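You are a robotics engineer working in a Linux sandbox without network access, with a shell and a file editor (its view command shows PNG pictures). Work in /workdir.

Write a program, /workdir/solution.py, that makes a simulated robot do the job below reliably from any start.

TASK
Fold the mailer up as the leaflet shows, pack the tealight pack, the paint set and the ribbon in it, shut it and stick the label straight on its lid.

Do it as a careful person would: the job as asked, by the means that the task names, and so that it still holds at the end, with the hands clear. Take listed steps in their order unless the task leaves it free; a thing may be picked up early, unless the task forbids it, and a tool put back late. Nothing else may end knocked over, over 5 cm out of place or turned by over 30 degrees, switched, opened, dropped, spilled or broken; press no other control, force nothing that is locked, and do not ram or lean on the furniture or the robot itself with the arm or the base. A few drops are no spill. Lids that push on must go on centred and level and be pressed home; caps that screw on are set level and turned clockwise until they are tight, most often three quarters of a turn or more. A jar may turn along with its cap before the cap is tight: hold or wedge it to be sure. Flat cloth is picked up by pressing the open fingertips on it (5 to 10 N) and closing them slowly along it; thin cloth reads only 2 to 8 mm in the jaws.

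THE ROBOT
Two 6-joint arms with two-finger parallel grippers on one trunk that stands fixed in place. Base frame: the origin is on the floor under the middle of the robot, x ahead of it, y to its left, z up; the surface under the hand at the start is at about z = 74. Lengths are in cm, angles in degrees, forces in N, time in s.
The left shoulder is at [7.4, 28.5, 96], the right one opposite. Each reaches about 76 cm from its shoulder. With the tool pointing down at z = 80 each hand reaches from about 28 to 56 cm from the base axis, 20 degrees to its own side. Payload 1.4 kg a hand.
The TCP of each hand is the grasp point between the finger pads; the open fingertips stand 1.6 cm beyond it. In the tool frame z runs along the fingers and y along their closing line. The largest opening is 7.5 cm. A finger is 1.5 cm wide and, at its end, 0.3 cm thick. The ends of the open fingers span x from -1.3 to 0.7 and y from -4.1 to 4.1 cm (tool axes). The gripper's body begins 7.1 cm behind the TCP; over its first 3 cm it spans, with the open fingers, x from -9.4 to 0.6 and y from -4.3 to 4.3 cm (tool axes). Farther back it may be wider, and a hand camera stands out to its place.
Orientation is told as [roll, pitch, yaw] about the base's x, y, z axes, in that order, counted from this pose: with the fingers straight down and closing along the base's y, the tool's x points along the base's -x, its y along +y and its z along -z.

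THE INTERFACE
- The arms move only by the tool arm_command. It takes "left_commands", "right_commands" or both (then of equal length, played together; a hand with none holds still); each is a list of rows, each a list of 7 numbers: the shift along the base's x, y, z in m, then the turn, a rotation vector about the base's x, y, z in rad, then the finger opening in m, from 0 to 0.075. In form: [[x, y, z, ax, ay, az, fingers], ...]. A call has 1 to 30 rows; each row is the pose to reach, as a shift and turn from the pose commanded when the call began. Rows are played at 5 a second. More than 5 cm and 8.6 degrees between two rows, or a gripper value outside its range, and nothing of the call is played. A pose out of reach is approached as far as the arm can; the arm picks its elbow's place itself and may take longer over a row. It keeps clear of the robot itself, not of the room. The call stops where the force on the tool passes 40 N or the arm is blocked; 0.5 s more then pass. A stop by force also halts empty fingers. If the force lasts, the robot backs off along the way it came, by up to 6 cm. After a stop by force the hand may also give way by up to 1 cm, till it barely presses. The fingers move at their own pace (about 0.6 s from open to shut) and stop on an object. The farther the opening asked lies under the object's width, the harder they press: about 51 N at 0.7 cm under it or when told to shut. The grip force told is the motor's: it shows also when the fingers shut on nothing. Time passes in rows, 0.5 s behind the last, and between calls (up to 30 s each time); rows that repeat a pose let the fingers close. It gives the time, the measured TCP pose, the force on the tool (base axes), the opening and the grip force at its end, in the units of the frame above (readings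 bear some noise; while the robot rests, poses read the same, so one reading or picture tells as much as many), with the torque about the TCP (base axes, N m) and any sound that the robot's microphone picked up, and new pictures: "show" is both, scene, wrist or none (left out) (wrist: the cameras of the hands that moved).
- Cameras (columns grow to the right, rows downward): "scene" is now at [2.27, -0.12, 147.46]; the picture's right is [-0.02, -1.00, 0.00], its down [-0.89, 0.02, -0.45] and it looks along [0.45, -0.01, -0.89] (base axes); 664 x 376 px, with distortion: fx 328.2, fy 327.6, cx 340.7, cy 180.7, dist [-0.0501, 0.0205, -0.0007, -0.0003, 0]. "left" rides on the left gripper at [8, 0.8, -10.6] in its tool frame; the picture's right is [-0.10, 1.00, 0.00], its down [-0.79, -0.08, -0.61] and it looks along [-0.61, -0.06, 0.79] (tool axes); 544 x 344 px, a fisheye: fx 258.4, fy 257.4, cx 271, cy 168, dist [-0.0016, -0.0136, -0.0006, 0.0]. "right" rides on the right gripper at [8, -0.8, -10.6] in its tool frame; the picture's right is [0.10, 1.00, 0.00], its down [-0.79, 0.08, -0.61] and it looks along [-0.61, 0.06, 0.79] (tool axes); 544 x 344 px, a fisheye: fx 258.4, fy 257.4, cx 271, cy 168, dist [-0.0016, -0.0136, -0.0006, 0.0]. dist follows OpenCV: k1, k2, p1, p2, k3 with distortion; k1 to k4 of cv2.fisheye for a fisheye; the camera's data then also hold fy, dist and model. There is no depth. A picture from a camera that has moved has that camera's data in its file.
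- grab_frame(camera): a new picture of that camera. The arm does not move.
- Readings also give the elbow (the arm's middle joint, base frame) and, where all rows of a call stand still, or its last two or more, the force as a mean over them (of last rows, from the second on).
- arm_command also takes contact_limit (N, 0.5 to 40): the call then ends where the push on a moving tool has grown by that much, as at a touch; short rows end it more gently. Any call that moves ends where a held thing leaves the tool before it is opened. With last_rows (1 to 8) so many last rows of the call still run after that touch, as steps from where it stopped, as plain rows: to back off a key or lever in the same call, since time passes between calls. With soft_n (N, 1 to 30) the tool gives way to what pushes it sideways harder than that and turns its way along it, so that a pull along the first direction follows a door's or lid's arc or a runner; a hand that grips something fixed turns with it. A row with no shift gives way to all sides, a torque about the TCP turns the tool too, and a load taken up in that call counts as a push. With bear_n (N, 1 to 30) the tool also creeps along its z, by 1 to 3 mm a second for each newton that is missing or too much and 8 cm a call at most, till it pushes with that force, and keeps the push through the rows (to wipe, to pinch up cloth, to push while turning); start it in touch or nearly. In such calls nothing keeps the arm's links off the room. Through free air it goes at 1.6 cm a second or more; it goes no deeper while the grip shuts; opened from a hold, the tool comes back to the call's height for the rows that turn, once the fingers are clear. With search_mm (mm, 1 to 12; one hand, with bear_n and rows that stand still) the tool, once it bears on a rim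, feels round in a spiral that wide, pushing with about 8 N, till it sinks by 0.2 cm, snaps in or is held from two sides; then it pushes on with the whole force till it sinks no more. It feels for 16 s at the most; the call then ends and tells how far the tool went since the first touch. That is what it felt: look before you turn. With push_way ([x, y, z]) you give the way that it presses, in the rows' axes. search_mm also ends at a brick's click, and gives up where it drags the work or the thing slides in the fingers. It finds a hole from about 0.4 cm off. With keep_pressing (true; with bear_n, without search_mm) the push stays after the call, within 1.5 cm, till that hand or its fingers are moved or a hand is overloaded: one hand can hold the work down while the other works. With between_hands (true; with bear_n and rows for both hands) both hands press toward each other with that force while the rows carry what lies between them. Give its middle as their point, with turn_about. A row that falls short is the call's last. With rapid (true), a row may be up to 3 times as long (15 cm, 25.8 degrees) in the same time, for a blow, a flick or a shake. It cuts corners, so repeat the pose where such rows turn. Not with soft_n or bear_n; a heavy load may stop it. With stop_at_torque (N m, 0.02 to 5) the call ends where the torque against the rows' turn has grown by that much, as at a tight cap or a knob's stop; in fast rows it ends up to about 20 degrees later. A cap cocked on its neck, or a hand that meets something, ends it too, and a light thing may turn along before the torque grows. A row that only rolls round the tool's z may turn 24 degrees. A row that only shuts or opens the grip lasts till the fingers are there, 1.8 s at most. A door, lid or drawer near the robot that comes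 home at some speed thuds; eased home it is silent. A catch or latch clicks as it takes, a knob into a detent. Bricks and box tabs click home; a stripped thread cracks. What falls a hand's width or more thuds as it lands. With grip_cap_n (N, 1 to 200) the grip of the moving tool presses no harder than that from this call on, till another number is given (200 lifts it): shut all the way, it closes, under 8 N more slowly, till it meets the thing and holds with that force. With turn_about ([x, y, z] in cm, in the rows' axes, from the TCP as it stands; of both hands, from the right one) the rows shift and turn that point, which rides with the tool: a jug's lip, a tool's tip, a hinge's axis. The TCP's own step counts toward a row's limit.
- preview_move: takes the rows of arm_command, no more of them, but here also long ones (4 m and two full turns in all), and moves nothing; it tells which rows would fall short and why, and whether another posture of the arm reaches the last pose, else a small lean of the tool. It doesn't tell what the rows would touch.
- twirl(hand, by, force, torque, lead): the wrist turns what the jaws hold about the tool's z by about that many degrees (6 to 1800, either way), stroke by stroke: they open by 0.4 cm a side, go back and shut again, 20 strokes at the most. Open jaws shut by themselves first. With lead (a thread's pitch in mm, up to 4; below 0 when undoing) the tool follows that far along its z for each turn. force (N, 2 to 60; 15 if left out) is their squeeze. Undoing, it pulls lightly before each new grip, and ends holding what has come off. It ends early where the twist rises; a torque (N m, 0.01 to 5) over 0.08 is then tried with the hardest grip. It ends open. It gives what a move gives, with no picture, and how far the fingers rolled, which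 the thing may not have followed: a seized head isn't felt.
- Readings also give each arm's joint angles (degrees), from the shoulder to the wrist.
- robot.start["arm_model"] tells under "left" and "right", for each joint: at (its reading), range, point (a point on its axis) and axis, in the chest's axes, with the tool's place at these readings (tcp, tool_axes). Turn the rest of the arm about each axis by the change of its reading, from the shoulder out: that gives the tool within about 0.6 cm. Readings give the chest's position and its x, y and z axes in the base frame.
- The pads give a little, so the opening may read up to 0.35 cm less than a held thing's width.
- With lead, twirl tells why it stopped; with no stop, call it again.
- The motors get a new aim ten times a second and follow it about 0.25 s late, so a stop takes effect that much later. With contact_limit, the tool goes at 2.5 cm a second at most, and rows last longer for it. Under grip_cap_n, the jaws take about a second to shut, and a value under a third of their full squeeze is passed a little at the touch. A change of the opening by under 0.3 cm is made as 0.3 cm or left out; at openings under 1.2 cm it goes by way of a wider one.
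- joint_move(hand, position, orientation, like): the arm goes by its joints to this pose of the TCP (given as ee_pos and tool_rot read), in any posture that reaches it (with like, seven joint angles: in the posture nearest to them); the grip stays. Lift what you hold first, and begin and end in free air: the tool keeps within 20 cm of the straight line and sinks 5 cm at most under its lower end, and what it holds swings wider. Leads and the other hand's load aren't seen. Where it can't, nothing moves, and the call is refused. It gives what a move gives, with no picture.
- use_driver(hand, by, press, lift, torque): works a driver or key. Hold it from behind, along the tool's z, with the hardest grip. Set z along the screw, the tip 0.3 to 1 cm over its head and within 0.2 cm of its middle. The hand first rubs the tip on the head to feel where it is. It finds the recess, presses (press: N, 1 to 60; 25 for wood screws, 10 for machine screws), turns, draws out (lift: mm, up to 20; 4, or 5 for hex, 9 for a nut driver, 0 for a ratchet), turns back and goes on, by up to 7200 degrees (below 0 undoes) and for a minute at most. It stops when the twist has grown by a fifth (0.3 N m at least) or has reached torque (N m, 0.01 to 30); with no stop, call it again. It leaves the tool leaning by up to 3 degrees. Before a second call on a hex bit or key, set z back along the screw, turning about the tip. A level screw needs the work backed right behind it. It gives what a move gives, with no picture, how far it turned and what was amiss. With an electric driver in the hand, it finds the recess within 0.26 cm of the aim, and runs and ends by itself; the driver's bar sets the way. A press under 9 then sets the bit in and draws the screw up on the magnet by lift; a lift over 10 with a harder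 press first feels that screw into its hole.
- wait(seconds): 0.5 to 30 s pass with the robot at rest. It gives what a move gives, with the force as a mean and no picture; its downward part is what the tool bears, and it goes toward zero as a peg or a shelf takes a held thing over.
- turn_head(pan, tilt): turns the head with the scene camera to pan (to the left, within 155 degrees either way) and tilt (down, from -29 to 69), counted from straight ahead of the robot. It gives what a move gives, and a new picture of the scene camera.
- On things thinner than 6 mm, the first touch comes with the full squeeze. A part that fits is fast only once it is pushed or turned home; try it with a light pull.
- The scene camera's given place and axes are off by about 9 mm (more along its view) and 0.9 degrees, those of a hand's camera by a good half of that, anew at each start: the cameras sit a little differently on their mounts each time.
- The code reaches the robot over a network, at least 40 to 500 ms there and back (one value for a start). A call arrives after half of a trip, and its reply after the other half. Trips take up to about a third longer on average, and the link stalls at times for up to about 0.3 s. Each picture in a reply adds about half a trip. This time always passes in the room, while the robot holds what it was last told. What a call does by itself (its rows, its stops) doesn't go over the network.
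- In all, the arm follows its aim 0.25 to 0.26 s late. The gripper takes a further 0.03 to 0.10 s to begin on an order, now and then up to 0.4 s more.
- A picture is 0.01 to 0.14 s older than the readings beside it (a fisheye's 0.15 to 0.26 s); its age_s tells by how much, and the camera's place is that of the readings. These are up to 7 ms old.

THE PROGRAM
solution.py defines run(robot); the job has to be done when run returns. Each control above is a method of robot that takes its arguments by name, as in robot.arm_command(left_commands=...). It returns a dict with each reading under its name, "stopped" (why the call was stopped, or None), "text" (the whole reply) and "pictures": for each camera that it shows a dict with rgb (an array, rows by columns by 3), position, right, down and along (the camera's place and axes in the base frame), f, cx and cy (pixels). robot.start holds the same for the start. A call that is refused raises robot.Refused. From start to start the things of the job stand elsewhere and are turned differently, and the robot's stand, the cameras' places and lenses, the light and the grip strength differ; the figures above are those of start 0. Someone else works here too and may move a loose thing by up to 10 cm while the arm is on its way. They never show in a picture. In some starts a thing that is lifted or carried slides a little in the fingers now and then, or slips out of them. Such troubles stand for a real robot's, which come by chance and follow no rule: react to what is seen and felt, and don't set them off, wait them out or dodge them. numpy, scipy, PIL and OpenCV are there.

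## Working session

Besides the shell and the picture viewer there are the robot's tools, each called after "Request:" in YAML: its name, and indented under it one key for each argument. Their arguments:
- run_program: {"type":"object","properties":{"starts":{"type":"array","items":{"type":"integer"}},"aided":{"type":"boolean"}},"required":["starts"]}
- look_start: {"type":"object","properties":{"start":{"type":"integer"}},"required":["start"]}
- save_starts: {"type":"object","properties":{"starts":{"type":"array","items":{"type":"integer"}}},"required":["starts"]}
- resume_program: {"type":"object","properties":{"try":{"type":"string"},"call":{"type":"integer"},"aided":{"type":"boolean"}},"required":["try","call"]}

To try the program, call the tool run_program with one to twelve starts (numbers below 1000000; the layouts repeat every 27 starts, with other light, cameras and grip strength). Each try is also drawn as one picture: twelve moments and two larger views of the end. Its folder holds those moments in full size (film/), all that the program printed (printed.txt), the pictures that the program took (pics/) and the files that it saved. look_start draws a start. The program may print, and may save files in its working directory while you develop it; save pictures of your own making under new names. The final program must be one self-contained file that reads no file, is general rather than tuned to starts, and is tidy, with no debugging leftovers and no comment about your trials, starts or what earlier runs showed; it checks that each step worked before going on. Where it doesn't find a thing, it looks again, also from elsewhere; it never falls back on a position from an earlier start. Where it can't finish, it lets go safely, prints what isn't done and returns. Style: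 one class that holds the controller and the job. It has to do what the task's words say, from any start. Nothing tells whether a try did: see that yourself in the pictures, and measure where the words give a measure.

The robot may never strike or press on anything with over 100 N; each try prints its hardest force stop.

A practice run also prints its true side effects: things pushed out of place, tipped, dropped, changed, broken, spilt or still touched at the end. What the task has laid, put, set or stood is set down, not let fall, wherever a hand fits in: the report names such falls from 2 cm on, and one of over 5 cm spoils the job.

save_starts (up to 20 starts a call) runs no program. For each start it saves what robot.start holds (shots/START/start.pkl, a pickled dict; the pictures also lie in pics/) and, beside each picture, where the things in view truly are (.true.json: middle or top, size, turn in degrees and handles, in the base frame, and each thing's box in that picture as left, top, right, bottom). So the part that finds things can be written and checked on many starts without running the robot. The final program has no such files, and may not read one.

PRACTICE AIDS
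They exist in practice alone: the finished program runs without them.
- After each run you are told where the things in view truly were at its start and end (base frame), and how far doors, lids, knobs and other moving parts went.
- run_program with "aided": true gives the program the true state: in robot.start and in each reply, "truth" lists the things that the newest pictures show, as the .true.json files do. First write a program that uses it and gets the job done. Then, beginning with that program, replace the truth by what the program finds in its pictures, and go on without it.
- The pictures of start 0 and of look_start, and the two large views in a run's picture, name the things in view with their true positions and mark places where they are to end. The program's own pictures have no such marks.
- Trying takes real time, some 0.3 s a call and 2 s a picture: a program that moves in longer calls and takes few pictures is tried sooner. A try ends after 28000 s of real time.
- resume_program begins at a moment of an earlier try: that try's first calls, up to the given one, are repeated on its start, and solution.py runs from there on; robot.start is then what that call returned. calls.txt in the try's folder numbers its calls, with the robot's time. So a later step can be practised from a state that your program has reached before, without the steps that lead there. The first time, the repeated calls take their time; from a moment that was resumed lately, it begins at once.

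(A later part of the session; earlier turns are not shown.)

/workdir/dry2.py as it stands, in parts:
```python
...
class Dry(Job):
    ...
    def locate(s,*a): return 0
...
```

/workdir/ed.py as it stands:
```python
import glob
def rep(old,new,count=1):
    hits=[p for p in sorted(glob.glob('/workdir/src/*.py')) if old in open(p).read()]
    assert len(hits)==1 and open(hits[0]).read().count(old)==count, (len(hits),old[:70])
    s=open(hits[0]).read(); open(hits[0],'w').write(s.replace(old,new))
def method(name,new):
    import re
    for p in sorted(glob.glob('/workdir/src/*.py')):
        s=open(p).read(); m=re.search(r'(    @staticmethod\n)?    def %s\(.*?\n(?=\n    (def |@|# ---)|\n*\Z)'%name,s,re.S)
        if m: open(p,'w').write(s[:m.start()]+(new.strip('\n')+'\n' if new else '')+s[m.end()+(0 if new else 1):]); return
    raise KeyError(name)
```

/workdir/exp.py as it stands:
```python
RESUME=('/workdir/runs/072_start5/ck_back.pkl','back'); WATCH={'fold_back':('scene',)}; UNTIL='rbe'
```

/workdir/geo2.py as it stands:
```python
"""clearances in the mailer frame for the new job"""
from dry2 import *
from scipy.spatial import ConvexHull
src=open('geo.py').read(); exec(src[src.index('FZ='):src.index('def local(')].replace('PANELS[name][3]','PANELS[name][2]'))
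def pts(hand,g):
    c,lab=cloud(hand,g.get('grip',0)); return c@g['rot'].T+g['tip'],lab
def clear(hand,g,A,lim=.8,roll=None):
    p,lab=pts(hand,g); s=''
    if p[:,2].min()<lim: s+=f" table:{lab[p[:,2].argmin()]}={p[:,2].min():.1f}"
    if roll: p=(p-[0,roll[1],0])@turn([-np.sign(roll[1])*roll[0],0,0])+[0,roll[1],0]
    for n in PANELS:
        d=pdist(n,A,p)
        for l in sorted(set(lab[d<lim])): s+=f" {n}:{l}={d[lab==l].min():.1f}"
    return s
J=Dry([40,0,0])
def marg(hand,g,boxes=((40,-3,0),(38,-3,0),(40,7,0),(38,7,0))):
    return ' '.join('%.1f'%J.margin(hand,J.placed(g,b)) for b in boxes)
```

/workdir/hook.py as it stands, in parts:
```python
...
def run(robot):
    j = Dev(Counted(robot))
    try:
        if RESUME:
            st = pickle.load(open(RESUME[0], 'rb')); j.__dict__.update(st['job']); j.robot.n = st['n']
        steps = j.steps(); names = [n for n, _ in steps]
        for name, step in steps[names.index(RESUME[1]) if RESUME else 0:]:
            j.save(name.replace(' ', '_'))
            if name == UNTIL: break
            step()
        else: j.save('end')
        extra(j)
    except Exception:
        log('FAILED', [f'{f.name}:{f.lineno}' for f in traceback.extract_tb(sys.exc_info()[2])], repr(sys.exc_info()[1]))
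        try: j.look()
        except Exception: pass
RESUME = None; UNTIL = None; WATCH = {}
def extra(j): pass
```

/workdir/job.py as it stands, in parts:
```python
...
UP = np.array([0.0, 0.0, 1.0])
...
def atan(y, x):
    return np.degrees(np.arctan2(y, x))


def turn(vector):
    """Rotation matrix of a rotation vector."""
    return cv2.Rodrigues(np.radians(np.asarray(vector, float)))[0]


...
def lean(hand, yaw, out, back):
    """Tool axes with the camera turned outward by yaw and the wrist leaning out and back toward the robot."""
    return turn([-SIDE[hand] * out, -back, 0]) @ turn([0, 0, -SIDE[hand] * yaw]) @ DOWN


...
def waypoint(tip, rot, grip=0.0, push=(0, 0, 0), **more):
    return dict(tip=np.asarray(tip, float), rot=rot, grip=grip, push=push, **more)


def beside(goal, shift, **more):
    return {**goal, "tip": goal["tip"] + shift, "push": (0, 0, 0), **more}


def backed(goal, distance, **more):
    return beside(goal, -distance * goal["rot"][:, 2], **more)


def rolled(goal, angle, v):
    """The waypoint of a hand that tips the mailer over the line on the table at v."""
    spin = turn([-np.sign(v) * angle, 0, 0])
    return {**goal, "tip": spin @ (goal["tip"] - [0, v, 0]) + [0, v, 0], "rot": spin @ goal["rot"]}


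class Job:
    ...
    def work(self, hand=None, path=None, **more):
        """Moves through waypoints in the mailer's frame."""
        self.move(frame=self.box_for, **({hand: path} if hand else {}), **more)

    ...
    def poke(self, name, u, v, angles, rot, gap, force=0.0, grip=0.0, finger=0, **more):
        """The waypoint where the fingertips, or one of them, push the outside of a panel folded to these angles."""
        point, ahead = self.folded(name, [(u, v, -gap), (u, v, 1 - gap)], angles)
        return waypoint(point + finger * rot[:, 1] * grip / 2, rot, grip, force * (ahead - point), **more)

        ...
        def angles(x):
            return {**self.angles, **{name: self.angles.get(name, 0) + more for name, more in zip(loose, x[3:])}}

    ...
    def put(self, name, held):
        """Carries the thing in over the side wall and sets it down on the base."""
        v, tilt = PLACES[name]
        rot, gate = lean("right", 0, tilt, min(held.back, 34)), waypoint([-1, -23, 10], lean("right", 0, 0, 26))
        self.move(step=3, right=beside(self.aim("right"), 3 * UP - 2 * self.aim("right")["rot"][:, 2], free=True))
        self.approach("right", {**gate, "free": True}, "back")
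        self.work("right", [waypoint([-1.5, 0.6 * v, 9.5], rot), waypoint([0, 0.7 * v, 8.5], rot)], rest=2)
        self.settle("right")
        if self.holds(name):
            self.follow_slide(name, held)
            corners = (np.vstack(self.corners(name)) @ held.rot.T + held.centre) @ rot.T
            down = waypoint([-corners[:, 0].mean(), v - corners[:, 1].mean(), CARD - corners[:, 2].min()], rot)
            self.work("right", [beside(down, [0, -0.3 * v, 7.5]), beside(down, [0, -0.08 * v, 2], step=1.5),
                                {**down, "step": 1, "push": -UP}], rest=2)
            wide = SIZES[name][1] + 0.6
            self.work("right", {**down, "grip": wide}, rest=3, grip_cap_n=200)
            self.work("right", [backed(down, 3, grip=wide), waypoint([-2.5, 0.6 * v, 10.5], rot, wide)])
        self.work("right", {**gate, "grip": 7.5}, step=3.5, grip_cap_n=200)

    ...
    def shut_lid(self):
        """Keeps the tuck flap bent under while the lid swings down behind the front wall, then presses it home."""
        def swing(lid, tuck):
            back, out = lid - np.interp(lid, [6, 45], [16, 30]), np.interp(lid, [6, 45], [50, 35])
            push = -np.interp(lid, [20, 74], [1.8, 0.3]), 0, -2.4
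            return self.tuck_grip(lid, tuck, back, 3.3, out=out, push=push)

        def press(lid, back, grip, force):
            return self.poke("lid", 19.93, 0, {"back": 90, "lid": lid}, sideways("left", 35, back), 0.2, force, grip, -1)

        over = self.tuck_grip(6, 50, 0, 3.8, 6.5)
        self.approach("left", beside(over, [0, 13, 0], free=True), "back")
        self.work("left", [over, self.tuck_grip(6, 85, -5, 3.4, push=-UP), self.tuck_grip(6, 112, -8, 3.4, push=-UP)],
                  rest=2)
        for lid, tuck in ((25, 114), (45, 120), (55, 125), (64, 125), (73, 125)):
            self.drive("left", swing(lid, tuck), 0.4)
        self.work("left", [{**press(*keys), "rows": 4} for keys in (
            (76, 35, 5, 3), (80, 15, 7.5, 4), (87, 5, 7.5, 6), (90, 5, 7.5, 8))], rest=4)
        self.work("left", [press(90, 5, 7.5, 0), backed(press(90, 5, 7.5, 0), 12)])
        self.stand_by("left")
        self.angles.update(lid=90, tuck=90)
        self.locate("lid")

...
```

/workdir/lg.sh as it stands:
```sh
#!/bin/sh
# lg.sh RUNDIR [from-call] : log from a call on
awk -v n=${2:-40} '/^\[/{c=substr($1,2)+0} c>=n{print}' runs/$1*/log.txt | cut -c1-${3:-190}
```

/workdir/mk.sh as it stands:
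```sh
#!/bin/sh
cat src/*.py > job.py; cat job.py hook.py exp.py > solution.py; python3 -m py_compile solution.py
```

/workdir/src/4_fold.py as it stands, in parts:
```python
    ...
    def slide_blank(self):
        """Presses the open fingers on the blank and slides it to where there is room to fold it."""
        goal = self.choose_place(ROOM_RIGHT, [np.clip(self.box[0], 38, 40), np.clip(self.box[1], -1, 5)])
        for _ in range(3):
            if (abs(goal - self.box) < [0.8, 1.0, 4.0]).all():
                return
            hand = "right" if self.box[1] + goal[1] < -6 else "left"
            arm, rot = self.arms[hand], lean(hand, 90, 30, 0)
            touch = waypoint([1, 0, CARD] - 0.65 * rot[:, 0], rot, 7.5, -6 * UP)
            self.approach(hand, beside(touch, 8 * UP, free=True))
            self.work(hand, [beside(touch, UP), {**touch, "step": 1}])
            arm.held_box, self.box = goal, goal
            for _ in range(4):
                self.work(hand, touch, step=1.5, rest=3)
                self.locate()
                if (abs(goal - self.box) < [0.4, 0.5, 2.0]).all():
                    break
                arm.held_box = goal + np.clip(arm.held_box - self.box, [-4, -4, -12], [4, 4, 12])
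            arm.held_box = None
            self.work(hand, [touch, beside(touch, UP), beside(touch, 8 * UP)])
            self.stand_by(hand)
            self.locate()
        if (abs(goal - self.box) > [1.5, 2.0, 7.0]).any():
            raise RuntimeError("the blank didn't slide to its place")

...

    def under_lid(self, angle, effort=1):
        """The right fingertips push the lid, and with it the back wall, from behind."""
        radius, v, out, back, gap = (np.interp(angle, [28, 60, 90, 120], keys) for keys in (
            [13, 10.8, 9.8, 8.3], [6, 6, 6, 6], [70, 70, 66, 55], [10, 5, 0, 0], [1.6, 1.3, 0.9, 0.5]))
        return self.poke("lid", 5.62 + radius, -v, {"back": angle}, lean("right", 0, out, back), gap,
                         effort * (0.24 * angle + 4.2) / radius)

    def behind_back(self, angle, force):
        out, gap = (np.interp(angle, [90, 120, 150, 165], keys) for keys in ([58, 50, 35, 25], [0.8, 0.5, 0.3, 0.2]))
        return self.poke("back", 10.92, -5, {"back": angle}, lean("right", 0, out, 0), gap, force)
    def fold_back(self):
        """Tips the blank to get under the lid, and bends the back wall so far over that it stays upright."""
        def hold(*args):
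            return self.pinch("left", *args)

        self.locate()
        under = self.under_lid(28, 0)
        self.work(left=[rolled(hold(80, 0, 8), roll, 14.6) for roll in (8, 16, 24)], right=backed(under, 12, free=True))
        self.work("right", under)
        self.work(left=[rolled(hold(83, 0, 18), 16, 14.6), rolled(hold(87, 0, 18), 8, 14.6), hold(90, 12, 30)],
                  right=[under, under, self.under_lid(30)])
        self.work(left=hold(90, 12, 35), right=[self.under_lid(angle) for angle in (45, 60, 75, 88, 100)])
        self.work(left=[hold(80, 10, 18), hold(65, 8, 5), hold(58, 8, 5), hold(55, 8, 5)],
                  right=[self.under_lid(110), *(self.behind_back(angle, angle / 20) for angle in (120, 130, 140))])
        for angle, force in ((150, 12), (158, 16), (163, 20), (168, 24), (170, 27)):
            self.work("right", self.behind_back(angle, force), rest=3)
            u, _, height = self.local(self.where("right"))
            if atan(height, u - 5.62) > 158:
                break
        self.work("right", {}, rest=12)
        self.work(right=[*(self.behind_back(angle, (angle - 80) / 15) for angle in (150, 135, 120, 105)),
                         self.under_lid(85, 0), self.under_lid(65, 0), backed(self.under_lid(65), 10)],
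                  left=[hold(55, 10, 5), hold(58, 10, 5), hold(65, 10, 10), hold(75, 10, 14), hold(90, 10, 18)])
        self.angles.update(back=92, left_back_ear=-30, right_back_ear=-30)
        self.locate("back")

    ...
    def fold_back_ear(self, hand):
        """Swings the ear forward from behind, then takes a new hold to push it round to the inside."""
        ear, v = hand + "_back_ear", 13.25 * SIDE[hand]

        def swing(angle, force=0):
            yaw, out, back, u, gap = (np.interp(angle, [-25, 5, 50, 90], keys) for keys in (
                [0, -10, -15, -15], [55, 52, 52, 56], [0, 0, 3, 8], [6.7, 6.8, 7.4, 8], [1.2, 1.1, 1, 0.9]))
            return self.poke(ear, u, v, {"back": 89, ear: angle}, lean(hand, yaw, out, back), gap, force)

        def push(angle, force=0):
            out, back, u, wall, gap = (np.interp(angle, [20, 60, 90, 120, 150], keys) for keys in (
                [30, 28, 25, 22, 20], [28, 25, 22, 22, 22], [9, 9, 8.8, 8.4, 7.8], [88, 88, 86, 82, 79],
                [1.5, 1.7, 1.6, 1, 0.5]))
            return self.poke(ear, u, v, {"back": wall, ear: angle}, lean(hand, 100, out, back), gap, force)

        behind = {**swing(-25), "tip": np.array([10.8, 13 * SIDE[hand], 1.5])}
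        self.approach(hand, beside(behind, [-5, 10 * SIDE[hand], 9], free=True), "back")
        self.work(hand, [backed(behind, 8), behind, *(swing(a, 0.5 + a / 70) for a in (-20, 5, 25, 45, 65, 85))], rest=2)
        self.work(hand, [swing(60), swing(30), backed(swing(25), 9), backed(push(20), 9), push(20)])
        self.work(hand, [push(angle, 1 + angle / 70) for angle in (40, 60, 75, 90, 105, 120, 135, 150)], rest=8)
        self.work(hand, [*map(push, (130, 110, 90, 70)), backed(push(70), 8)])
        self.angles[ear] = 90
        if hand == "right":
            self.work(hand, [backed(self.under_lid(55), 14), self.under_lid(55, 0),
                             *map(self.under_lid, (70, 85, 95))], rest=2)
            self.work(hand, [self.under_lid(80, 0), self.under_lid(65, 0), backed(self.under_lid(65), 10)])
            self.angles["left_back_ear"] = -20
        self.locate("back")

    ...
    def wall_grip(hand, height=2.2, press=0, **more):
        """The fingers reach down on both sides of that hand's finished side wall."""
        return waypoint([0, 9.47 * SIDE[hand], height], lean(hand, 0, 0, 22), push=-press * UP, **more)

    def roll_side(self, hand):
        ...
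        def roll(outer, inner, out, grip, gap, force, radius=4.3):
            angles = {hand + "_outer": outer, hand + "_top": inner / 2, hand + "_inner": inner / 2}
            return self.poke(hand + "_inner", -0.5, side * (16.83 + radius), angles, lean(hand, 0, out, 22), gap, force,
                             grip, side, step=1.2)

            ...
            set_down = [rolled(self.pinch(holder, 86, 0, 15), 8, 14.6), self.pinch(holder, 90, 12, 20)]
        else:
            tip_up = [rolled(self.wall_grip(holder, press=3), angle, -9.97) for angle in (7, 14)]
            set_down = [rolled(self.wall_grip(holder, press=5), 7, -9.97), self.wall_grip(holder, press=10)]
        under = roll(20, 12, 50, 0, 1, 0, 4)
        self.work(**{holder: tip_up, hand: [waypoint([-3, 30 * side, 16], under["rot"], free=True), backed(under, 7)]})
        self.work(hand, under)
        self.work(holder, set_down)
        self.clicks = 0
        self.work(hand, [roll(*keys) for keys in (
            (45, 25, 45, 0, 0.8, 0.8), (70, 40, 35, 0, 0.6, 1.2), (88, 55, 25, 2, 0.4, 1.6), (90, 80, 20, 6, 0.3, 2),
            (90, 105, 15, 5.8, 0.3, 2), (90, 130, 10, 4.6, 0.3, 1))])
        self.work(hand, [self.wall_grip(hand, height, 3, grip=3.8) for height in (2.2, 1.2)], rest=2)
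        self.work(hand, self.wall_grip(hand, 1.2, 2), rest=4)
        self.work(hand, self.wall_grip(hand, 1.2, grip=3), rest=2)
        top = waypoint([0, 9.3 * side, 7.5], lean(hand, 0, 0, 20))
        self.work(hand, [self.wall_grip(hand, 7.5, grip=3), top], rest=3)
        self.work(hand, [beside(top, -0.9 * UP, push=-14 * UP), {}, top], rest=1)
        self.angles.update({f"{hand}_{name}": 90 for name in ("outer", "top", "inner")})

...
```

```bash
cd /workdir; python3 - <<'E'
from ed import *
method('under_lid','''
    def under_lid(self, angle, effort=1):
        """The right fingertips push the lid, and with it the back wall, from behind."""
        radius, yaw, out, back, gap = (np.interp(angle, [23, 45, 65, 90, 120], keys) for keys in (
            [16.2, 12.6, 10.5, 9.8, 8.3], [13, 7, 3, 0, 0], [70, 70, 70, 66, 55], [4, 4, 3, 0, 0],
            [1.6, 1.5, 1.3, 0.9, 0.5]))
        return self.poke("lid", 5.62 + radius, -6, {"back": angle}, turn([0, 0, -yaw]) @ lean("right", 0, out, back),
                         gap, effort * (0.24 * angle + 4.2) / radius)
''')
rep('''        self.locate()
        under = self.under_lid(28, 0)''','''        self.work("left", hold(80, 0, 8))
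        self.locate()
        under = self.under_lid(23, 0)''')
rep('''        self.work(left=[rolled(hold(83, 0, 18), 16, 14.6), rolled(hold(87, 0, 18), 8, 14.6), hold(90, 12, 30)],
                  right=[under, under, self.under_lid(30)])''','''        self.work(left=[rolled(hold(80, 0, 8), 16, 14.6), rolled(hold(82, 0, 10), 8, 14.6), hold(85, 12, 15)],
                  right=[under, under, self.under_lid(23)])''')
rep("for angle in (45, 60, 75, 88, 100)])","for angle in (33, 45, 60, 75, 88, 100)])")
rep("atan(height, u - 5.62) > 158","atan(height, u - 5.62) > 156.5")
rep('''        self.angles.update(back=92, left_back_ear=-30, right_back_ear=-30)
        self.locate("back")''','''        self.angles.update(back=92, lid=-12, left_back_ear=-33, right_back_ear=-33)
        self.locate("back", "lid", "left_back_ear", "right_back_ear")''')
E
echo "RESUME=('/workdir/runs/072_start5/ck_back.pkl','back')" > exp.py; ./mk.sh; python3 dry2.py | head -6;  python3 - <<'E'
from geo2 import *
for a in (23,33,45,60,75):
    g=J.under_lid(a); p,lab=pts('right',g); print(a,g['tip'].round(1),'cam u %.1f z %.1f low %.1f'%(p[lab=='cam',0].min(),p[lab=='cam',2].min(),p[:,2].min()),marg('right',g),'|',marg('right',backed(g,12)))
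E
```

```text
phase 0
36 -3.3 fold_bar978   0.7 fold_bar978   3.2 park:ll332    3.2 park:ll332    2.0 fold_bal929   0.3 fold_bal929  -0.9 fold_bal929 
38 -6.0 fold_bar978  -0.3 fold_bar978   3.2 park:ll332    3.2 park:ll332    2.7 fold_bal929   1.2 fold_bal929   0.1 fold_bal929 
40 -5.7 fold_bar978  -2.0 fold_bar978   1.9 fold_bar972   2.7 lift_frl847   2.5 lift_frr847   1.8 lift_frr847  -0.8 lift_frr847 
42 -5.3 fold_bar978  -3.3 fold_bar978  -0.2 fold_bar972   1.3 fold_bar972   0.9 lift_frr847  -0.6 lift_frr847  -1.5 lift_frr847 
44 -5.0 fold_bar978  -4.0 fold_bar971  -1.9 fold_bar972  -0.7 fold_bar972  -1.4 lift_frr847  -2.5 lift_frr847  -3.2 lift_frr847 
23 [21.2 -6.   5. ] cam u 6.9 z 5.6 low 2.2 3.7 5.7 3.0 4.9 | 4.3 4.8 6.3 6.3
33 [18.7 -6.   6.8] cam u 5.0 z 7.4 low 4.0 5.1 6.0 4.6 6.6 | 4.4 4.6 5.9 5.9
45 [15.6 -6.   8. ] cam u 2.7 z 8.6 low 5.2 5.6 5.6 6.5 7.5 | 4.5 4.5 5.4 5.4
60 [12.3 -6.   9. ] cam u 0.2 z 9.7 low 6.3 5.1 5.2 6.9 7.0 | 4.5 4.5 5.0 5.0
75 [ 9.4 -6.   9.7] cam u -1.9 z 10.9 low 7.2 5.2 5.3 6.7 6.9 | 3.9 4.8 5.1 5.1
```

Request:
resume_program:
  try: "072_start5"
  call: 103
  aided: true

```text
start 5: the program ran to its end; ended at 363 s after 51 calls; force stops 0; side effects: none; picture: runs/075_start5/film.png
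truly, at the start (base frame, cm): mailer middle [42.6, -3.6, 74.1], turned -86.0 degrees; tealight pack middle [42.2, -40.5, 75.9], turned -73.0 degrees; mailer inside top [43.0, -3.6, 74.3], turned -86.0 degrees; paint set middle [50.9, -38.3, 75.9], turned -80.0 degrees; ribbon middle [59.6, -36.1, 75.8], turned -76.0 degrees; label middle [54.5, 31.0, 81.5], turned -90.0 degrees; mailer left front ear middle [33.0, 7.7, 74.1], turned to -0.0 degrees (shut 90.0, open 0.0); mailer front wall middle [33.8, -4.3, 74.1], turned to -0.0 degrees (shut 90.0, open 0.0); mailer left outer wall middle [41.6, 9.4, 74.1], turned to -0.0 degrees (shut 90.0, open 0.0); mailer left wall top middle [41.3, 12.8, 74.1], turned to 0.0 degrees (shut 90.0, open 0.0); mailer left inner wall middle [41.0, 16.3, 74.1], turned to 0.0 degrees (shut 90.0, open 0.0); mailer left back ear middle [50.3, 9.0, 74.1], turned to 0.0 degrees (shut 90.0, open 0.0); mailer right front ear middle [34.9, -16.2, 74.1], turned to -0.0 degrees (shut 90.0, open 0.0); mailer back wall middle [51.4, -2.9, 74.1], turned to -0.0 degrees (shut 90.0, open 0.0); mailer right outer wall middle [43.6, -16.6, 74.1], turned to -0.0 degrees (shut 90.0, open 0.0); mailer right wall top middle [43.8, -20.0, 74.1], turned to 0.0 degrees (shut 90.0, open 0.0)
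truly, at the end (base frame, cm): mailer middle [43.0, 4.5, 74.1], turned -90.0 degrees; tealight pack middle [42.2, -40.5, 75.9], turned -73.0 degrees; mailer inside top [43.4, 4.5, 74.3], turned -90.0 degrees; paint set middle [50.9, -38.3, 75.9], turned -80.0 degrees; ribbon middle [59.6, -36.1, 75.8], turned -76.0 degrees; label middle [54.5, 31.0, 81.5], turned -90.0 degrees; mailer right inner wall middle [42.9, -11.0, 79.6], turned to 47.9 degrees (shut 90.0, open 0.0); mailer right wall top middle [42.9, -11.6, 76.3], turned to 39.9 degrees (shut 90.0, open 0.0); mailer right front ear middle [37.9, -5.7, 78.0], turned to 74.2 degrees (shut 90.0, open 0.0); mailer right outer wall middle [42.9, -8.4, 75.1], turned to 17.0 degrees (shut 90.0, open 0.0); mailer right lid wing middle [50.2, -5.7, 86.2], turned to 50.4 degrees (shut 90.0, open 0.0); mailer right back ear middle [46.6, -5.2, 77.5], turned to 85.2 degrees (shut 90.0, open 0.0); mailer front wall middle [35.8, 4.5, 76.9], turned to 61.0 degrees (shut 90.0, open 0.0); mailer lid middle [51.9, 4.4, 85.4], turned to -15.5 degrees (shut 90.0, open 0.0); mailer back wall middle [49.1, 4.4, 77.3], turned to 81.1 degrees (shut 90.0, open 0.0); mailer tuck flap middle [55.3, 4.4, 92.9], turned to -1.3 degrees (shut 90.0, open 0.0)
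truly, parts that move: mailer left front ear turns from 90 (shut) to 0 (open) degrees: -0 at the start, -0.5 to -0 on the way, -0.5 at the end; mailer front wall turns from 90 (shut) to 0 (open) degrees: -0 at the start, -0 to 92.5 on the way, 61 at the end; mailer left outer wall turns from 90 (shut) to 0 (open) degrees: -0 at the start, -0 to 2.6 on the way, 0.3 at the end; mailer left wall top turns from 90 (shut) to 0 (open) degrees: 0 at the start, 0 to 13.1 on the way, 1.1 at the end; mailer left inner wall turns from 90 (shut) to 0 (open) degrees: 0 at the start, 0 to 7.9 on the way, 1.2 at the end; mailer left back ear turns from 90 (shut) to 0 (open) degrees: 0 at the start, -40.1 to 1.4 on the way, -40.1 at the end; mailer right front ear turns from 90 (shut) to 0 (open) degrees: -0 at the start, -0 to 94.9 on the way, 74.2 at the end; mailer back wall turns from 90 (shut) to 0 (open) degrees: -0 at the start, -0.2 to 162.2 on the way, 81.1 at the end
```

```bash
cd /workdir; ./lg.sh 075 100 170
```

```text
[104] fold_back:921  F=81 | d[-0.2,0.2,-1] L[-6.3,6.1,3.3]F[1,-1,-2]g0.2 
[106] fold_back:924  lo=2 lt=13 li=8 | d[0.4,1.3,1] tilt23 L[-5.8,7.9,6.8]F[-1,0,4]g0.2 R[18.2,-16.9,8.6]F[2,0,0]g0.0 
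[107] fold_back:925   | d[0.4,1.3,1] tilt23 R[21.1,-5.9,5.1]F[-2,-1,2]g0.0 
[108] fold_back:926  rw=27 F=92 L=7 lt=1 B=12 li=1 | d[0.6,1.1,2] tilt8 L[-5.9,6.7,3.0]F[-1,4,13]g0.2 R[21.1,-6.0,4.6]F[-2,-2,-1]g0.0 
[109] fold_back:928  rw=18 L=-3 B=98 | d[0.2,0.8,1] L[-5.8,6.7,3.0]F[0,3,12]g0.2 R[5.6,-6.6,9.9]F[7,-2,0]g0.0 
[110] fold_back:929  rbe=-4 F=56 B=139 L=-1 lo=0 | d[-0.4,0.6,-0] L[-8.1,6.5,2.5]F[-7,7,20]g0.2 R[1.2,-5.1,4.2]F[3,-1,7]g0.0 
[111] fold_back:932  rbe=-14 B=144 L=-7 | d[-0.4,0.6,-0] R[0.8,-5.2,3.7]F[7,-1,12]g0.0 
[112] fold_back:932  rbe=-23 B=147 L=-11 | d[-0.4,0.6,-0] R[0.5,-5.2,3.3]F[4,-1,16]g0.0 
[113] fold_back:932  rbe=-31 B=150 L=-15 | d[-0.4,0.6,-0] R[0.2,-5.3,2.8]F[4,-2,24]g0.0 
[114] fold_back:932  rbe=-44 rw=8 B=153 L=-21 | d[-0.4,0.6,-0] R[-0.1,-5.3,2.1]F[4,-2,26]g0.0 
[115] fold_back:936  rbe=-77 rfe=95 B=162 L=-38 | d[-0.4,0.6,-0] R[-0.3,-5.3,1.5]F[5,-1,24]g0.0 
[116] fold_back:937  F=91 rw=13 rbe=-40 B=94 lbe=-40 | d[-0.3,0.5,0] R[10.3,-15.6,12.4]F[-2,1,0]g0.0 L[-6.0,6.5,3.1]F[-2,2,11]g0.2 
    fit 2 moved [-0.34  0.39  0.27] err [-0.03 -0.08 -0.1 ] {'back': 110, 'lid': -42, 'left_back_ear': -33, 'right_back_ear': -43} 233 0
== rbe call 117 t=271 cpu=1 [40.17 -1.53  2.24] rfe=95 lbe=-40 B=94 L=-38 F=91 rbe=-40 rw=13
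[118] fold_back_ear:971   | d[0.0,0.1,0] R[5.6,-23.0,10.4]F[1,0,-1]g0.0 
    fit 2 moved [-0.   -0.01 -0.01] err [-0.03 -0.09 -0.11] {'back': 110} 234 0
[120] fold_back_ear:972  rbe=78 rfe=93 | d[-0.1,0.1,0] R[1.9,-10.6,2.4]F[1,-2,0]g0.0 
[122] fold_back_ear:973  rbe=39 | d[-0.1,0.1,0] R[5.8,-13.6,3.4]F[-1,0,1]g0.0 
[123] fold_back_ear:974  rbe=166 B=81 L=-16 | d[-0.1,0.1,0] R[5.1,-5.5,3.7]F[-1,-2,0]g0.0 
[124] fold_back_ear:975  rbe=91 | d[-0.1,0.1,0] R[-0.4,-15.9,10.0]F[2,0,0]g0.0 
[126] fold_back_ear:978  rw=16 L=-3 B=92 | d[-0.3,-0.1,-2] R[5.7,-6.2,9.7]F[5,0,0]g0.0 
[127] fold_back_ear:980   | d[-0.3,-0.0,-2] R[10.4,-15.6,12.5]F[-1,0,0]g0.0 
    fit 2 moved [-0.25 -0.1  -1.35] err [ 0.02 -0.1   0.26] {'back': 111} 212 0
== rside call 128 t=305 cpu=2 [39.92 -1.64  0.88] rfe=93 lbe=-40 B=92 L=-3 F=92 rbe=91 rw=16
[129] roll_side:1005  F=83 lo=3 lt=9 li=4 | d[0.7,0.8,2] tilt16 L[-5.4,7.1,5.7]F[0,0,3]g0.2 R[-3.1,-25.3,7.7]F[0,1,0]g0.0 
[130] roll_side:1006   | d[0.7,0.8,2] tilt16 R[-0.7,-20.2,3.7]F[0,-1,0]g0.0 
[131] roll_side:1007  ri=7 rt=8 F=91 lo=1 ro=17 lt=1 | d[0.7,0.2,2] L[-5.4,6.0,3.0]F[-2,0,13]g0.2 
[132] roll_side:1009  rt=83 ri=41 ro=89 rw=61 | d[0.9,0.4,3] R[-0.3,-7.7,4.2]F[0,0,2]g4.6 
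[133] roll_side:1012  rfe=91 ri=80 rbe=89 B=83 | d[0.9,0.4,3] R[-0.3,-9.0,0.8]F[1,0,1]g3.8 
[134] roll_side:1013  ri=111 rt=69 | d[0.8,0.4,3] R[-0.4,-9.3,0.8]F[0,0,2]g0.8 
[135] roll_side:1014  ri=100 | d[0.8,0.4,3] R[-0.4,-9.2,0.8]F[-1,0,1]g3.0 
[136] roll_side:1016  ri=61 rt=47 ro=54 | d[0.8,0.3,3] R[0.0,-9.3,7.5]F[-1,-1,0]g0.0 
[137] roll_side:1017  ro=50 rbe=85 | d[0.8,0.3,3] R[0.1,-9.4,7.7]F[0,0,0]g0.0 
== change call 137 t=331 cpu=2 [39.92 -1.64  0.88] ri=61 rt=47 rfe=90 li=4 ro=50 lbe=-40 B=83 L=-3 F=91 rbe=85 rw=61
[138] release_front:888  F=68 | d[1.7,0.3,-1] L[-4.9,5.6,3.2]F[1,-1,1]g3.0 
[139] release_front:889  F=62 L=-16 | d[1.8,0.3,-1] L[-4.7,5.5,13.1]F[0,-1,-1]g3.0 
[140] change_hands:1042  li=1 ri=59 | d[1.8,0.3,-1] L[-2.5,27.9,17.3]F[1,0,1]g0.0 R[-3.2,-27.9,17.0]F[0,0,-1]g0.0 
[141] choose_place:662   | d[1.8,0.3,-1] L[-9.1,43.7,21.9]F[-2,-1,-1]g7.5 R[-10.7,-40.2,21.7]F[-1,0,0]g7.5 
[143] carry_tray:1023   | d[1.8,0.3,-1] R[-0.1,-9.4,8.8]F[0,-1,0]g3.0 
    fit 2 moved [ 1.76  0.41 -1.23] err [-0.02  0.12  0.17] {'back': 97} 117 37
[145] carry_tray:1023   | d[0.0,-0.1,0] R[-0.1,-9.5,8.7]F[-2,-1,0]g3.0 
    fit 2 moved [ 0.03 -0.    0.14] err [ 0.01  0.12 -0.26] {'back': 97} 111 39
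[147] carry_tray:1024  ri=63 ro=6 rfe=74 rw=50 B=81 | d[3.1,4.2,-11] R[-0.2,-10.1,1.8]F[1,0,1]g3.0 
[148] carry_tray:1025  ri=48 rt=41 ro=3 rw=48 | d[0.4,5.8,-1] R[-0.3,-10.5,1.6]F[-1,-1,2]g0.2 
[149] let_go_of_tray:1036  ro=12 | d[0.4,5.9,-1] R[-0.4,-10.4,1.6]F[0,-2,1]g3.0 
[150] let_go_of_tray:1037  rw=50 ro=17 | d[0.7,5.9,0] R[0.3,-9.9,9.9]F[2,1,-1]g3.0 
[151] carry_tray:1023   | d[0.7,5.9,0] R[0.2,-9.8,9.2]F[0,0,1]g3.0 
    fit 2 moved [ 0.73 -0.37  1.95] err [ 0.04 -6.25  1.68] {'back': 94} 58 83
    fit 12 moved [ 0.59  5.99 -0.19] err [-0.1   0.11 -0.46] {'back': 94} 141 102
FAILED ['run:1432', 'change_hands:1043', 'carry_tray:1023', 'approach:814', 'locate:547'] RuntimeError("the mailer doesn't look as it should")
```

```bash
cd /workdir; cat exp_side.py | cut -c1-260; grep -l click runs/0[3-6]*/printed.txt | tr '\n' ' '; for f in $(grep -l click runs/0[3-6]*/printed.txt | head -3); do echo $f; grep -v "^ *$" $f | sed 's/ l[a-z]*=-\?[0-9]*//g' | cut -c1-200 | tail -22; done
```

```text
KEYS = ((45, 25, 45, 0, .8, .8), (70, 40, 35, 0, .6, 1.2), (88, 55, 25, 2, .4, 1.6), (90, 80, 20, 6, .3, 2), (90, 105, 15, 5.8, .3, 2), (90, 130, 10, 4.2, .3, 1), (90, 155, 5, 2.6, .2, 0), (90, 180, 0, 0, .15, 0))
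def exp(robot):
    j = Fold(robot, '/workdir/st/ears.pkl'); j.show = ['right']; j.locate()
    hold = lambda a, **k: j.pinch_pose('F', 'left', 6, 30, a, **k)
    out = lambda w, d: {**w, 'tip': w['tip'] - d * w['rot'][:, 2], 'push': [0, 0, 0]}
    rl = lambda o, ti, ou, g, gap, f: {**j.roller('right', o, ti, ou, g=g, gap=gap, f=f), 'step': 1.2}
    w = j.roller('right', 20, 12, 50, gap=1, f=0)
    j.move(left=[j.rolled('left', hold(82, M=8), a) for a in (8, 16)], right=[{**out(w, 10), 'tip': j.at([-3, -30, 16]), 'free': 1}, out(w, 7)])
    j.move(right=w); j.move(left=[j.rolled('left', hold(86, M=15), 8), hold(90, P=12, M=20)]); j.tell('down')
    j.move(right=[rl(*k) for k in KEYS[:3]]); j.tell('up'); j.move(right=[rl(*KEYS[1]), rl(*KEYS[0]), rl(30, 15, 48, 0, 1.5, 0), out(rl(30, 15, 48, 0, 1.5, 0), 6)]); j.tell('rel')
    j.move(right=[out(j.lidpush('right', 50), 10), j.lidpush('right', 50, 0)] + [j.lidpush('right', b) for b in (70, 85, 95)], rest=2); j.tell('push')
    j.move(right=[j.lidpush('right', b, 0) for b in (80, 60)] + [out(j.lidpush('right', 60), 10), out(rl(30, 15, 48, 0, 1.5, 0), 6), rl(30, 15, 48, 0, 1.5, 0)]); j.snap('restored')
    j.locate(); j.save('pre79')
    for k in KEYS:
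        j.move(right=rl(*k), rest=2, grip_cap_n=200); (j.snap if k[1] in (55, 130, 180) else j.tell)('r%d_%d' % k[:2])
    j.move(right={**rl(*KEYS[-1]), 'push': [0, 0, -12]}, rest=3); j.snap('pressed')
    j.move(right=dict(grip=4, push=[0, 0, 0]), rest=3); j.snap('open', 'right'); j.move(right=out({**j.roller('right', 90, 180, 0), 'grip': 4}, 10)); j.snap('end', 'scene', 'right')
runs/038_start5/printed.txt runs/040_start5/printed.txt runs/038_start5/printed.txt
59.8
[171] low: B=88 F=90 rfe=90 ri=62 rw=8 ro=89 rt=98 | 41.9 0.3 74.1 -92.0 0 | R[-0.25,-9.16,1.95] F[0,0,2] g3.6
0.0 []
[173] squeeze: B=87 F=90 rfe=90 ri=105 rw=8 ro=90 rt=75 | 42.0 0.1 74.2 -93.0 0 | R[-0.27,-9.54,1.93] F[1,0,3] g0.8
59.8 []
CHECKPOINT sq2 call 173 t 377.4
[176] low: B=87 F=90 rfe=90 ri=100 rw=8 ro=90 rt=79 | 42.0 0.1 74.1 -93.0 0 | R[-1.03,-10.24,0.4] F[-1,-1,2] g3.9
0.1 []
[178] squeeze: B=87 F=90 rfe=90 ri=101 rw=8 ro=90 rt=80 | 42.0 0.0 74.2 -93.0 0 | R[-0.92,-9.7,0.43] F[0,1,0] g0.8 heard: click, click
59.5 []
CHECKPOINT sq1 call 178 t 383.6
[180] open: B=88 F=90 rfe=90 ri=99 rw=8 ro=90 rt=80 | 42.0 0.0 74.2 -93.0 0 | R[-0.53,-9.6,0.6] F[1,0,-1] g4.0
0.1 []
runs/040_start5/printed.txt
[225] above: rbe=90 rfe=90 ri=100 ro=90 rt=81 | 40.4 -5.9 74.2 -91.0 0 | L[-0.03,9.31,7.45] F[-1,0,1] g0.0
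    77.0 102.2 89.7 46.7 None
[227] press5: rfe=90 ri=100 ro=90 rt=81 | 40.4 -5.9 74.1 -91.0 0 | L[-0.29,9.45,6.69] F[-1,0,7] g0.0 heard: click, click
    82.6 96.7 89.6 46.6 None
[229] press10: rfe=90 ri=100 ro=90 rt=81 | 40.4 -5.9 74.1 -91.0 0 | L[-0.4,9.36,6.54] F[0,0,13] g0.0
    84.8 94.5 90.2 45.7 None
[231] press16: rfe=90 ri=100 ro=90 rt=81 | 40.4 -5.9 74.1 -91.0 0 | L[-0.49,9.37,6.4] F[0,0,17] g0.0
    88.1 91.2 90.3 45.7 None
[233] in: F=89 rfe=90 ri=100 ro=90 rt=81 | 40.4 -5.9 74.1 -91.0 0 | L[0.06,9.42,1.2] F[0,-1,0] g3.0
    88.3 91.0 89.6 0.1 None
[235] squeeze: F=89 rfe=90 ri=100 ro=90 rt=81 | 40.4 -5.9 74.1 -91.0 0 | L[-0.04,9.5,0.98] F[0,2,2] g0.8
    88.8 91.7 89.7 60.1 None
[238] squeeze low: F=89 rfe=90 ri=100 ro=90 rt=81 | 40.4 -5.9 74.1 -91.0 0 | L[-0.02,9.55,0.46] F[0,0,3] g0.8
    88.1 92.4 89.7 60.3 None
[240] open: F=89 rfe=90 ri=100 ro=90 rt=81 | 40.4 -5.9 74.1 -91.0 0 | L[-0.14,9.9,0.89] F[1,-2,0] g3.0
    87.2 92.1 89.6 0.0 None
CHECKPOINT box2 call 240 t 486.9
```

```bash
cd /workdir; python3 - <<'E'
from ed import *
rep('''lean(hand, 0, 0, 22), push=-press * UP, **more)''','''lean(hand, 0, 0, 27), push=-press * UP, **more)''')
rep('''angles, lean(hand, 0, out, 22), gap, force,''','''angles, lean(hand, 0, out, 27), gap, force,''')
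rep('''        self.clicks = 0
        self.work(hand, [roll(*keys)''','''        self.angles.update({f"{hand}_outer": 17, f"{hand}_top": 8, f"{hand}_inner": 7})
        self.locate()
        self.clicks = 0
        self.work(hand, [roll(*keys)''')
a='''        self.work(hand, [self.wall_grip(hand, height, 3, grip=3.8) for height in (2.2, 1.2)], rest=2)
        self.work(hand, self.wall_grip(hand, 1.2, 2), rest=4)
        self.work(hand, self.wall_grip(hand, 1.2, grip=3), rest=2)
        top = waypoint([0, 9.3 * side, 7.5], lean(hand, 0, 0, 20))
        self.work(hand, [self.wall_grip(hand, 7.5, grip=3), top], rest=3)
        self.work(hand, [beside(top, -0.9 * UP, push=-14 * UP), {}, top], rest=1)
'''
rep(a,'''        self.work(hand, self.wall_grip(hand, 2.2, 3, grip=3.8), rest=2)
        for squeeze in (9, 12, 15):
            self.work(hand, self.wall_grip(hand, 2.2, 3), rest=6, grip_cap_n=squeeze)
            self.work(hand, self.wall_grip(hand, 0.6, 1.5 * squeeze + 3), rest=3)
            self.work(hand, self.wall_grip(hand, 0.8, 3), rest=2, grip_cap_n=200)
            if self.clicks:
                break
            self.work(hand, [self.wall_grip(hand, 0.8, grip=1.8), self.wall_grip(hand, 2.4, grip=1.8)])
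        else:
            raise RuntimeError(f"the {hand} wall's tabs didn't click home")
        self.work(hand, self.wall_grip(hand, 0.8, grip=3), rest=2)
        top = waypoint([0, 9.4 * side, 7.5], lean(hand, 0, 0, 27))
        self.work(hand, [self.wall_grip(hand, 7.5, grip=3), top], rest=3)
        self.work(hand, [beside(top, -0.9 * UP, push=-12 * UP), {}, top])
''')
rep('''self.locate("back", "lid", "left_back_ear", "right_back_ear")''','''self.locate("lid", "left_back_ear", "right_back_ear")''')
import glob,re
for p in glob.glob('src/*.py'):
    s=open(p).read(); s=s.replace('locate("back")','locate("lid")').replace('free=True), "back")','free=True), "lid")').replace('"free": True}, "back")','"free": True}, "lid")'); open(p,'w').write(s)
E
grep -n '"back")' src/*.py; echo "RESUME=('/workdir/runs/075_start5/ck_rside.pkl','rside')
def fix(j): j.angles.update(back=92,lid=-12)" > exp.py; python3 - <<'E'
s=open('/workdir/hook.py').read()
s=s.replace("j.robot.n = st['n']","j.robot.n = st['n']; fix(j)").replace("def extra(j): pass","def extra(j): pass\ndef fix(j): pass")
open('/workdir/hook.py','w').write(s)
E
./mk.sh
```

```text
(no output)
```

Request:
resume_program:
  try: "075_start5"
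  call: 128
  aided: true

```text
start 5: the program ran to its end; ended at 354 s after 19 calls; force stops 0; side effects: parcel front is still touched; parcel right inner is still touched; parcel right dust is still touched; picture: runs/076_start5/film.png
truly, at the start (base frame, cm): mailer middle [42.6, -3.6, 74.1], turned -86.0 degrees; tealight pack middle [42.2, -40.5, 75.9], turned -73.0 degrees; mailer inside top [43.0, -3.6, 74.3], turned -86.0 degrees; paint set middle [50.9, -38.3, 75.9], turned -80.0 degrees; ribbon middle [59.6, -36.1, 75.8], turned -76.0 degrees; label middle [54.5, 31.0, 81.5], turned -90.0 degrees; mailer left front ear middle [33.0, 7.7, 74.1], turned to -0.0 degrees (shut 90.0, open 0.0); mailer front wall middle [33.8, -4.3, 74.1], turned to -0.0 degrees (shut 90.0, open 0.0); mailer left outer wall middle [41.6, 9.4, 74.1], turned to -0.0 degrees (shut 90.0, open 0.0); mailer left wall top middle [41.3, 12.8, 74.1], turned to 0.0 degrees (shut 90.0, open 0.0); mailer left inner wall middle [41.0, 16.3, 74.1], turned to 0.0 degrees (shut 90.0, open 0.0); mailer left back ear middle [50.3, 9.0, 74.1], turned to 0.0 degrees (shut 90.0, open 0.0); mailer right front ear middle [34.9, -16.2, 74.1], turned to -0.0 degrees (shut 90.0, open 0.0); mailer back wall middle [51.4, -2.9, 74.1], turned to -0.0 degrees (shut 90.0, open 0.0); mailer right outer wall middle [43.6, -16.6, 74.1], turned to -0.0 degrees (shut 90.0, open 0.0); mailer right wall top middle [43.8, -20.0, 74.1], turned to 0.0 degrees (shut 90.0, open 0.0)
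truly, at the end (base frame, cm): mailer middle [41.4, -1.4, 74.1], turned -86.0 degrees; tealight pack middle [42.2, -40.5, 75.9], turned -73.0 degrees; mailer inside top [41.8, -1.4, 74.3], turned -86.0 degrees; paint set middle [50.9, -38.3, 75.9], turned -80.0 degrees; ribbon middle [59.6, -36.1, 75.8], turned -76.0 degrees; label middle [54.5, 31.0, 81.5], turned -90.0 degrees; mailer right front ear middle [38.9, -11.1, 77.1], turned to 89.5 degrees (shut 90.0, open 0.0); mailer right outer wall middle [42.0, -11.3, 77.3], turned to 89.9 degrees (shut 90.0, open 0.0); mailer right inner wall middle [42.0, -10.5, 77.6], turned to 108.8 degrees (shut 90.0, open 0.0); mailer right wall top middle [42.0, -10.9, 80.6], turned to 69.0 degrees (shut 90.0, open 0.0); mailer left front ear middle [35.0, 10.1, 77.2], turned to -0.5 degrees (shut 90.0, open 0.0); mailer right back ear middle [45.6, -10.7, 77.5], turned to 89.5 degrees (shut 90.0, open 0.0); mailer front wall middle [35.8, -1.8, 77.3], turned to 90.8 degrees (shut 90.0, open 0.0); mailer left outer wall middle [40.5, 11.5, 74.2], turned to 0.7 degrees (shut 90.0, open 0.0); mailer left wall top middle [40.3, 15.0, 74.2], turned to 1.3 degrees (shut 90.0, open 0.0); mailer right lid wing middle [49.0, -10.9, 86.2], turned to 58.3 degrees (shut 90.0, open 0.0)
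truly, parts that move: mailer left front ear turns from 90 (shut) to 0 (open) degrees: -0 at the start, -0.5 to -0 on the way, -0.5 at the end; mailer front wall turns from 90 (shut) to 0 (open) degrees: -0 at the start, -0 to 92.5 on the way, 90.8 at the end; mailer left outer wall turns from 90 (shut) to 0 (open) degrees: -0 at the start, -0 to 2.6 on the way, 0.7 at the end; mailer left wall top turns from 90 (shut) to 0 (open) degrees: 0 at the start, 0 to 13.1 on the way, 1.3 at the end; mailer left inner wall turns from 90 (shut) to 0 (open) degrees: 0 at the start, 0 to 7.9 on the way, 3.9 at the end; mailer left back ear turns from 90 (shut) to 0 (open) degrees: 0 at the start, -40.1 to 1.4 on the way, -40.1 at the end; mailer right front ear turns from 90 (shut) to 0 (open) degrees: -0 at the start, -0 to 94.9 on the way, 89.5 at the end; mailer back wall turns from 90 (shut) to 0 (open) degrees: -0 at the start, -0.2 to 162.2 on the way, 82.6 at the end
```

```bash
cd /workdir; ./lg.sh 076 100 150
```

```text
[129] roll_side:1005  F=83 lo=3 lt=9 li=4 | d[0.7,0.7,2] tilt16 L[-5.5,7.1,5.7]F[0,-1,3]g0.2 R[-3.3,-25.4,7.6]F[-1,0,0]g0.0 
[130] roll_side:1006   | d[0.7,0.7,2] tilt16 R[-1.1,-20.2,3.6]F[0,0,1]g0.0 
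[131] roll_side:1007  ri=7 rt=8 F=91 lo=1 ro=17 lt=1 | d[0.8,0.2,2] L[-5.3,6.0,3.0]F[0,0,12]g0.2 
    fit 2 moved [0.76 0.16 2.37] err [-0.02 -0.03  0.33] {} 187 2
[133] roll_side:1011  rt=83 ri=39 ro=88 rw=61 B=82 | d[0.1,0.2,1] R[-0.1,-7.7,4.3]F[-1,-2,2]g4.6 
[134] roll_side:1014  ri=74 rbe=89 | d[0.1,0.2,1] R[-0.1,-8.8,2.0]F[-1,1,2]g3.8 
[135] roll_side:1016  ri=86 rfe=90 rt=81 | d[0.1,0.2,1] R[-0.1,-8.9,2.1]F[-2,0,4]g1.9 
[136] roll_side:1017  ri=96 rt=76 | d[0.1,0.2,1] R[-0.4,-9.1,0.2]F[0,1,15]g1.9 
[137] roll_side:1018  ro=90 ri=110 rt=70 | d[0.1,0.2,1] R[-0.1,-9.3,0.6]F[1,1,-1]g0.8 
[138] roll_side:1021  ri=105 rw=66 | d[0.1,0.2,1] R[-0.2,-9.2,2.3]F[1,2,-1]g1.8 
[139] roll_side:1016  ri=111 rw=72 | d[0.1,0.2,1] R[-0.2,-9.3,2.2]F[-2,0,5]g0.8 
[140] roll_side:1017   | d[0.1,0.2,1] R[-0.8,-9.7,1.3]F[-4,0,32]g0.8 
[141] roll_side:1018   | d[0.1,0.2,1] R[-0.2,-9.4,2.1]F[-6,-2,12]g0.8 
[142] roll_side:1021  ri=109 rw=63 | d[0.1,0.2,1] R[-0.5,-9.6,1.9]F[-1,0,-1]g1.8 
[143] roll_side:1016   | d[0.1,0.2,1] R[-0.6,-9.4,1.7]F[0,0,4]g0.8 
[144] roll_side:1017   | d[0.1,0.2,1] R[-1.4,-9.8,0.7]F[-3,0,32]g0.8 
[145] roll_side:1018   | d[0.1,0.2,1] R[-0.6,-9.4,1.6]F[-5,-1,9]g0.8 
[146] roll_side:1021  rw=58 | d[0.1,0.2,1] R[-0.4,-9.5,2.1]F[-1,0,-2]g1.8 
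FAILED ['run:1442', '<lambda>:1364', 'roll_side:1023'] RuntimeError("the right wall's tabs didn't click home")
```

```bash
cd /workdir; grep -n "def lean" -A4 core.py dev.py | cut -c1-220; grep -n "def roller" -A6 dev.py | cut -c1-260; python3 - <<'E'
from geo2 import *
hand='right'; side=-1
def roll(outer, inner, out, grip, gap, force, radius=4.3,back=27):
    angles = {hand + "_outer": outer, hand + "_top": inner / 2, hand + "_inner": inner / 2}
    return J.poke(hand + "_inner", -0.5, side * (16.83 + radius), angles, lean(hand, 0, out, back), gap, force, grip, side, step=1.2),angles
for back in (22,27):
  for k in ((20,12,50,0,1,0,4),(45, 25, 45, 0, 0.8, 0.8), (70, 40, 35, 0, 0.6, 1.2), (88, 55, 25, 2, 0.4, 1.6), (90, 80, 20, 6, 0.3, 2),(90, 105, 15, 5.8, 0.3, 2), (90, 130, 10, 4.6, 0.3, 1)):
    g,A=roll(*k,back=back); p,lab=pts(hand,g); i=p[:,0].argmax(); print(back,k[:3],g['tip'].round(1),lab[i],p[i].round(1),clear(hand,g,{**A,'back':92,'lid':-3,'right_wing':16,'front':90,'right_front_ear':90,'right_back_ear':90}))
E
```

```text
dev.py:110:    def lean(s, hand, yaw, out, back):
dev.py-111-        sd = SIDE[hand]
dev.py-112-        return turn([0, 0, s.box[2]]) @ turn([-sd * out, -back, 0]) @ turn([0, 0, -sd * yaw]) @ DOWN
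dev.py-113-    def poke(s, name, u, v, angles, rot, gap=.9, force=0, **k):
dev.py-114-        p = s.folded(name, [(u, v, -gap), (u, v, 1 - gap)], angles)
129:    def roller(s, hand, o, ti, out, back=22, g=0, r=4, gap=.4, f=1, u=-.5):
130-        sd = SIDE[hand]; p = hand[0]; R = s.lean(hand, 0, out, back)
131-        w = s.poke(p + 'i', u, sd * (16.83 + r), {p + 'o': o, p + 't': ti / 2, p + 'i': ti / 2}, R, gap=gap, force=f, grip=g)
132-        w['tip'] = w['tip'] + sd * R[:, 1] * (g / 2)
133-        return w
134-    def earpush(s, hand, e, B, o, g=0, f=0, r=3.2, n=3.5, gap=.7):
135-        sd = SIDE[hand]; R = s.lean(hand, *o)
22 (20, 12, 50) [ -0.5 -20.3   3.9] body [  6.1 -31.    8.8]  right_inner:f+=-0.1 right_inner:f-=0.5
22 (45, 25, 45) [ -0.5 -16.9   9. ] body [  5.9 -27.3  14.7]  right_inner:f+=0.4 right_inner:f-=0.8
22 (70, 40, 35) [ -0.5 -11.1  11. ] body [  5.7 -20.5  18.5]  right_inner:f+=0.2 right_inner:f-=0.4
22 (88, 55, 25) [-0.4 -7.5  9.6] body [  5.5 -15.7  18.5]  tuck:body=0.7 right_wing:f-=0.7 right_inner:f+=-0.0 right_inner:f-=0.5
22 (90, 80, 20) [-0.3 -8.   7. ] body [  5.5 -15.6  16.6]  tuck:body=0.5 right_wing:f-=-0.1 right_inner:f+=-0.1
22 (90, 105, 15) [-0.4 -7.8  5.3] body [  5.4 -14.7  15.5]  lid:body=0.4 tuck:body=0.5 right_wing:body=0.1 right_wing:f-=-0.1 right_outer:f-=0.6 right_inner:f+=-0.1
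22 (90, 130, 10) [-0.4 -8.   3.8] body [  5.2 -14.   14.5]  lid:body=0.4 right_front_ear:f-=0.6 right_back_ear:f-=0.7 right_wing:body=-0.1 right_wing:f-=-0.1 right_outer:f-=0.3 right_inner:f+=-0.0
27 (20, 12, 50) [ -0.5 -20.3   3.9] body [  5.3 -31.3   9.2]  right_inner:f+=-0.1 right_inner:f-=0.4
27 (45, 25, 45) [ -0.5 -16.9   9. ] body [  5.1 -27.5  15.2]  right_inner:f+=0.4 right_inner:f-=0.8
27 (70, 40, 35) [ -0.5 -11.1  11. ] body [  4.8 -20.7  18.9]  right_inner:f+=0.1 right_inner:f-=0.4
27 (88, 55, 25) [-0.4 -7.5  9.6] body [  4.6 -15.8  18.9]  right_inner:f+=-0.1 right_inner:f-=0.4
27 (90, 80, 20) [-0.3 -8.   7. ] body [  4.6 -15.7  17.1]  right_wing:f-=0.1 right_inner:f+=-0.1
27 (90, 105, 15) [-0.3 -7.8  5.3] body [  4.4 -14.7  16. ]  right_wing:f-=-0.0 right_outer:f-=0.6 right_inner:f+=-0.1
27 (90, 130, 10) [-0.4 -8.   3.8] body [  4.2 -14.   15. ]  right_front_ear:f-=0.6 right_back_ear:f-=0.7 right_wing:body=-0.1 right_wing:f-=0.1 right_outer:f-=0.2 right_inner:f+=-0.1
```

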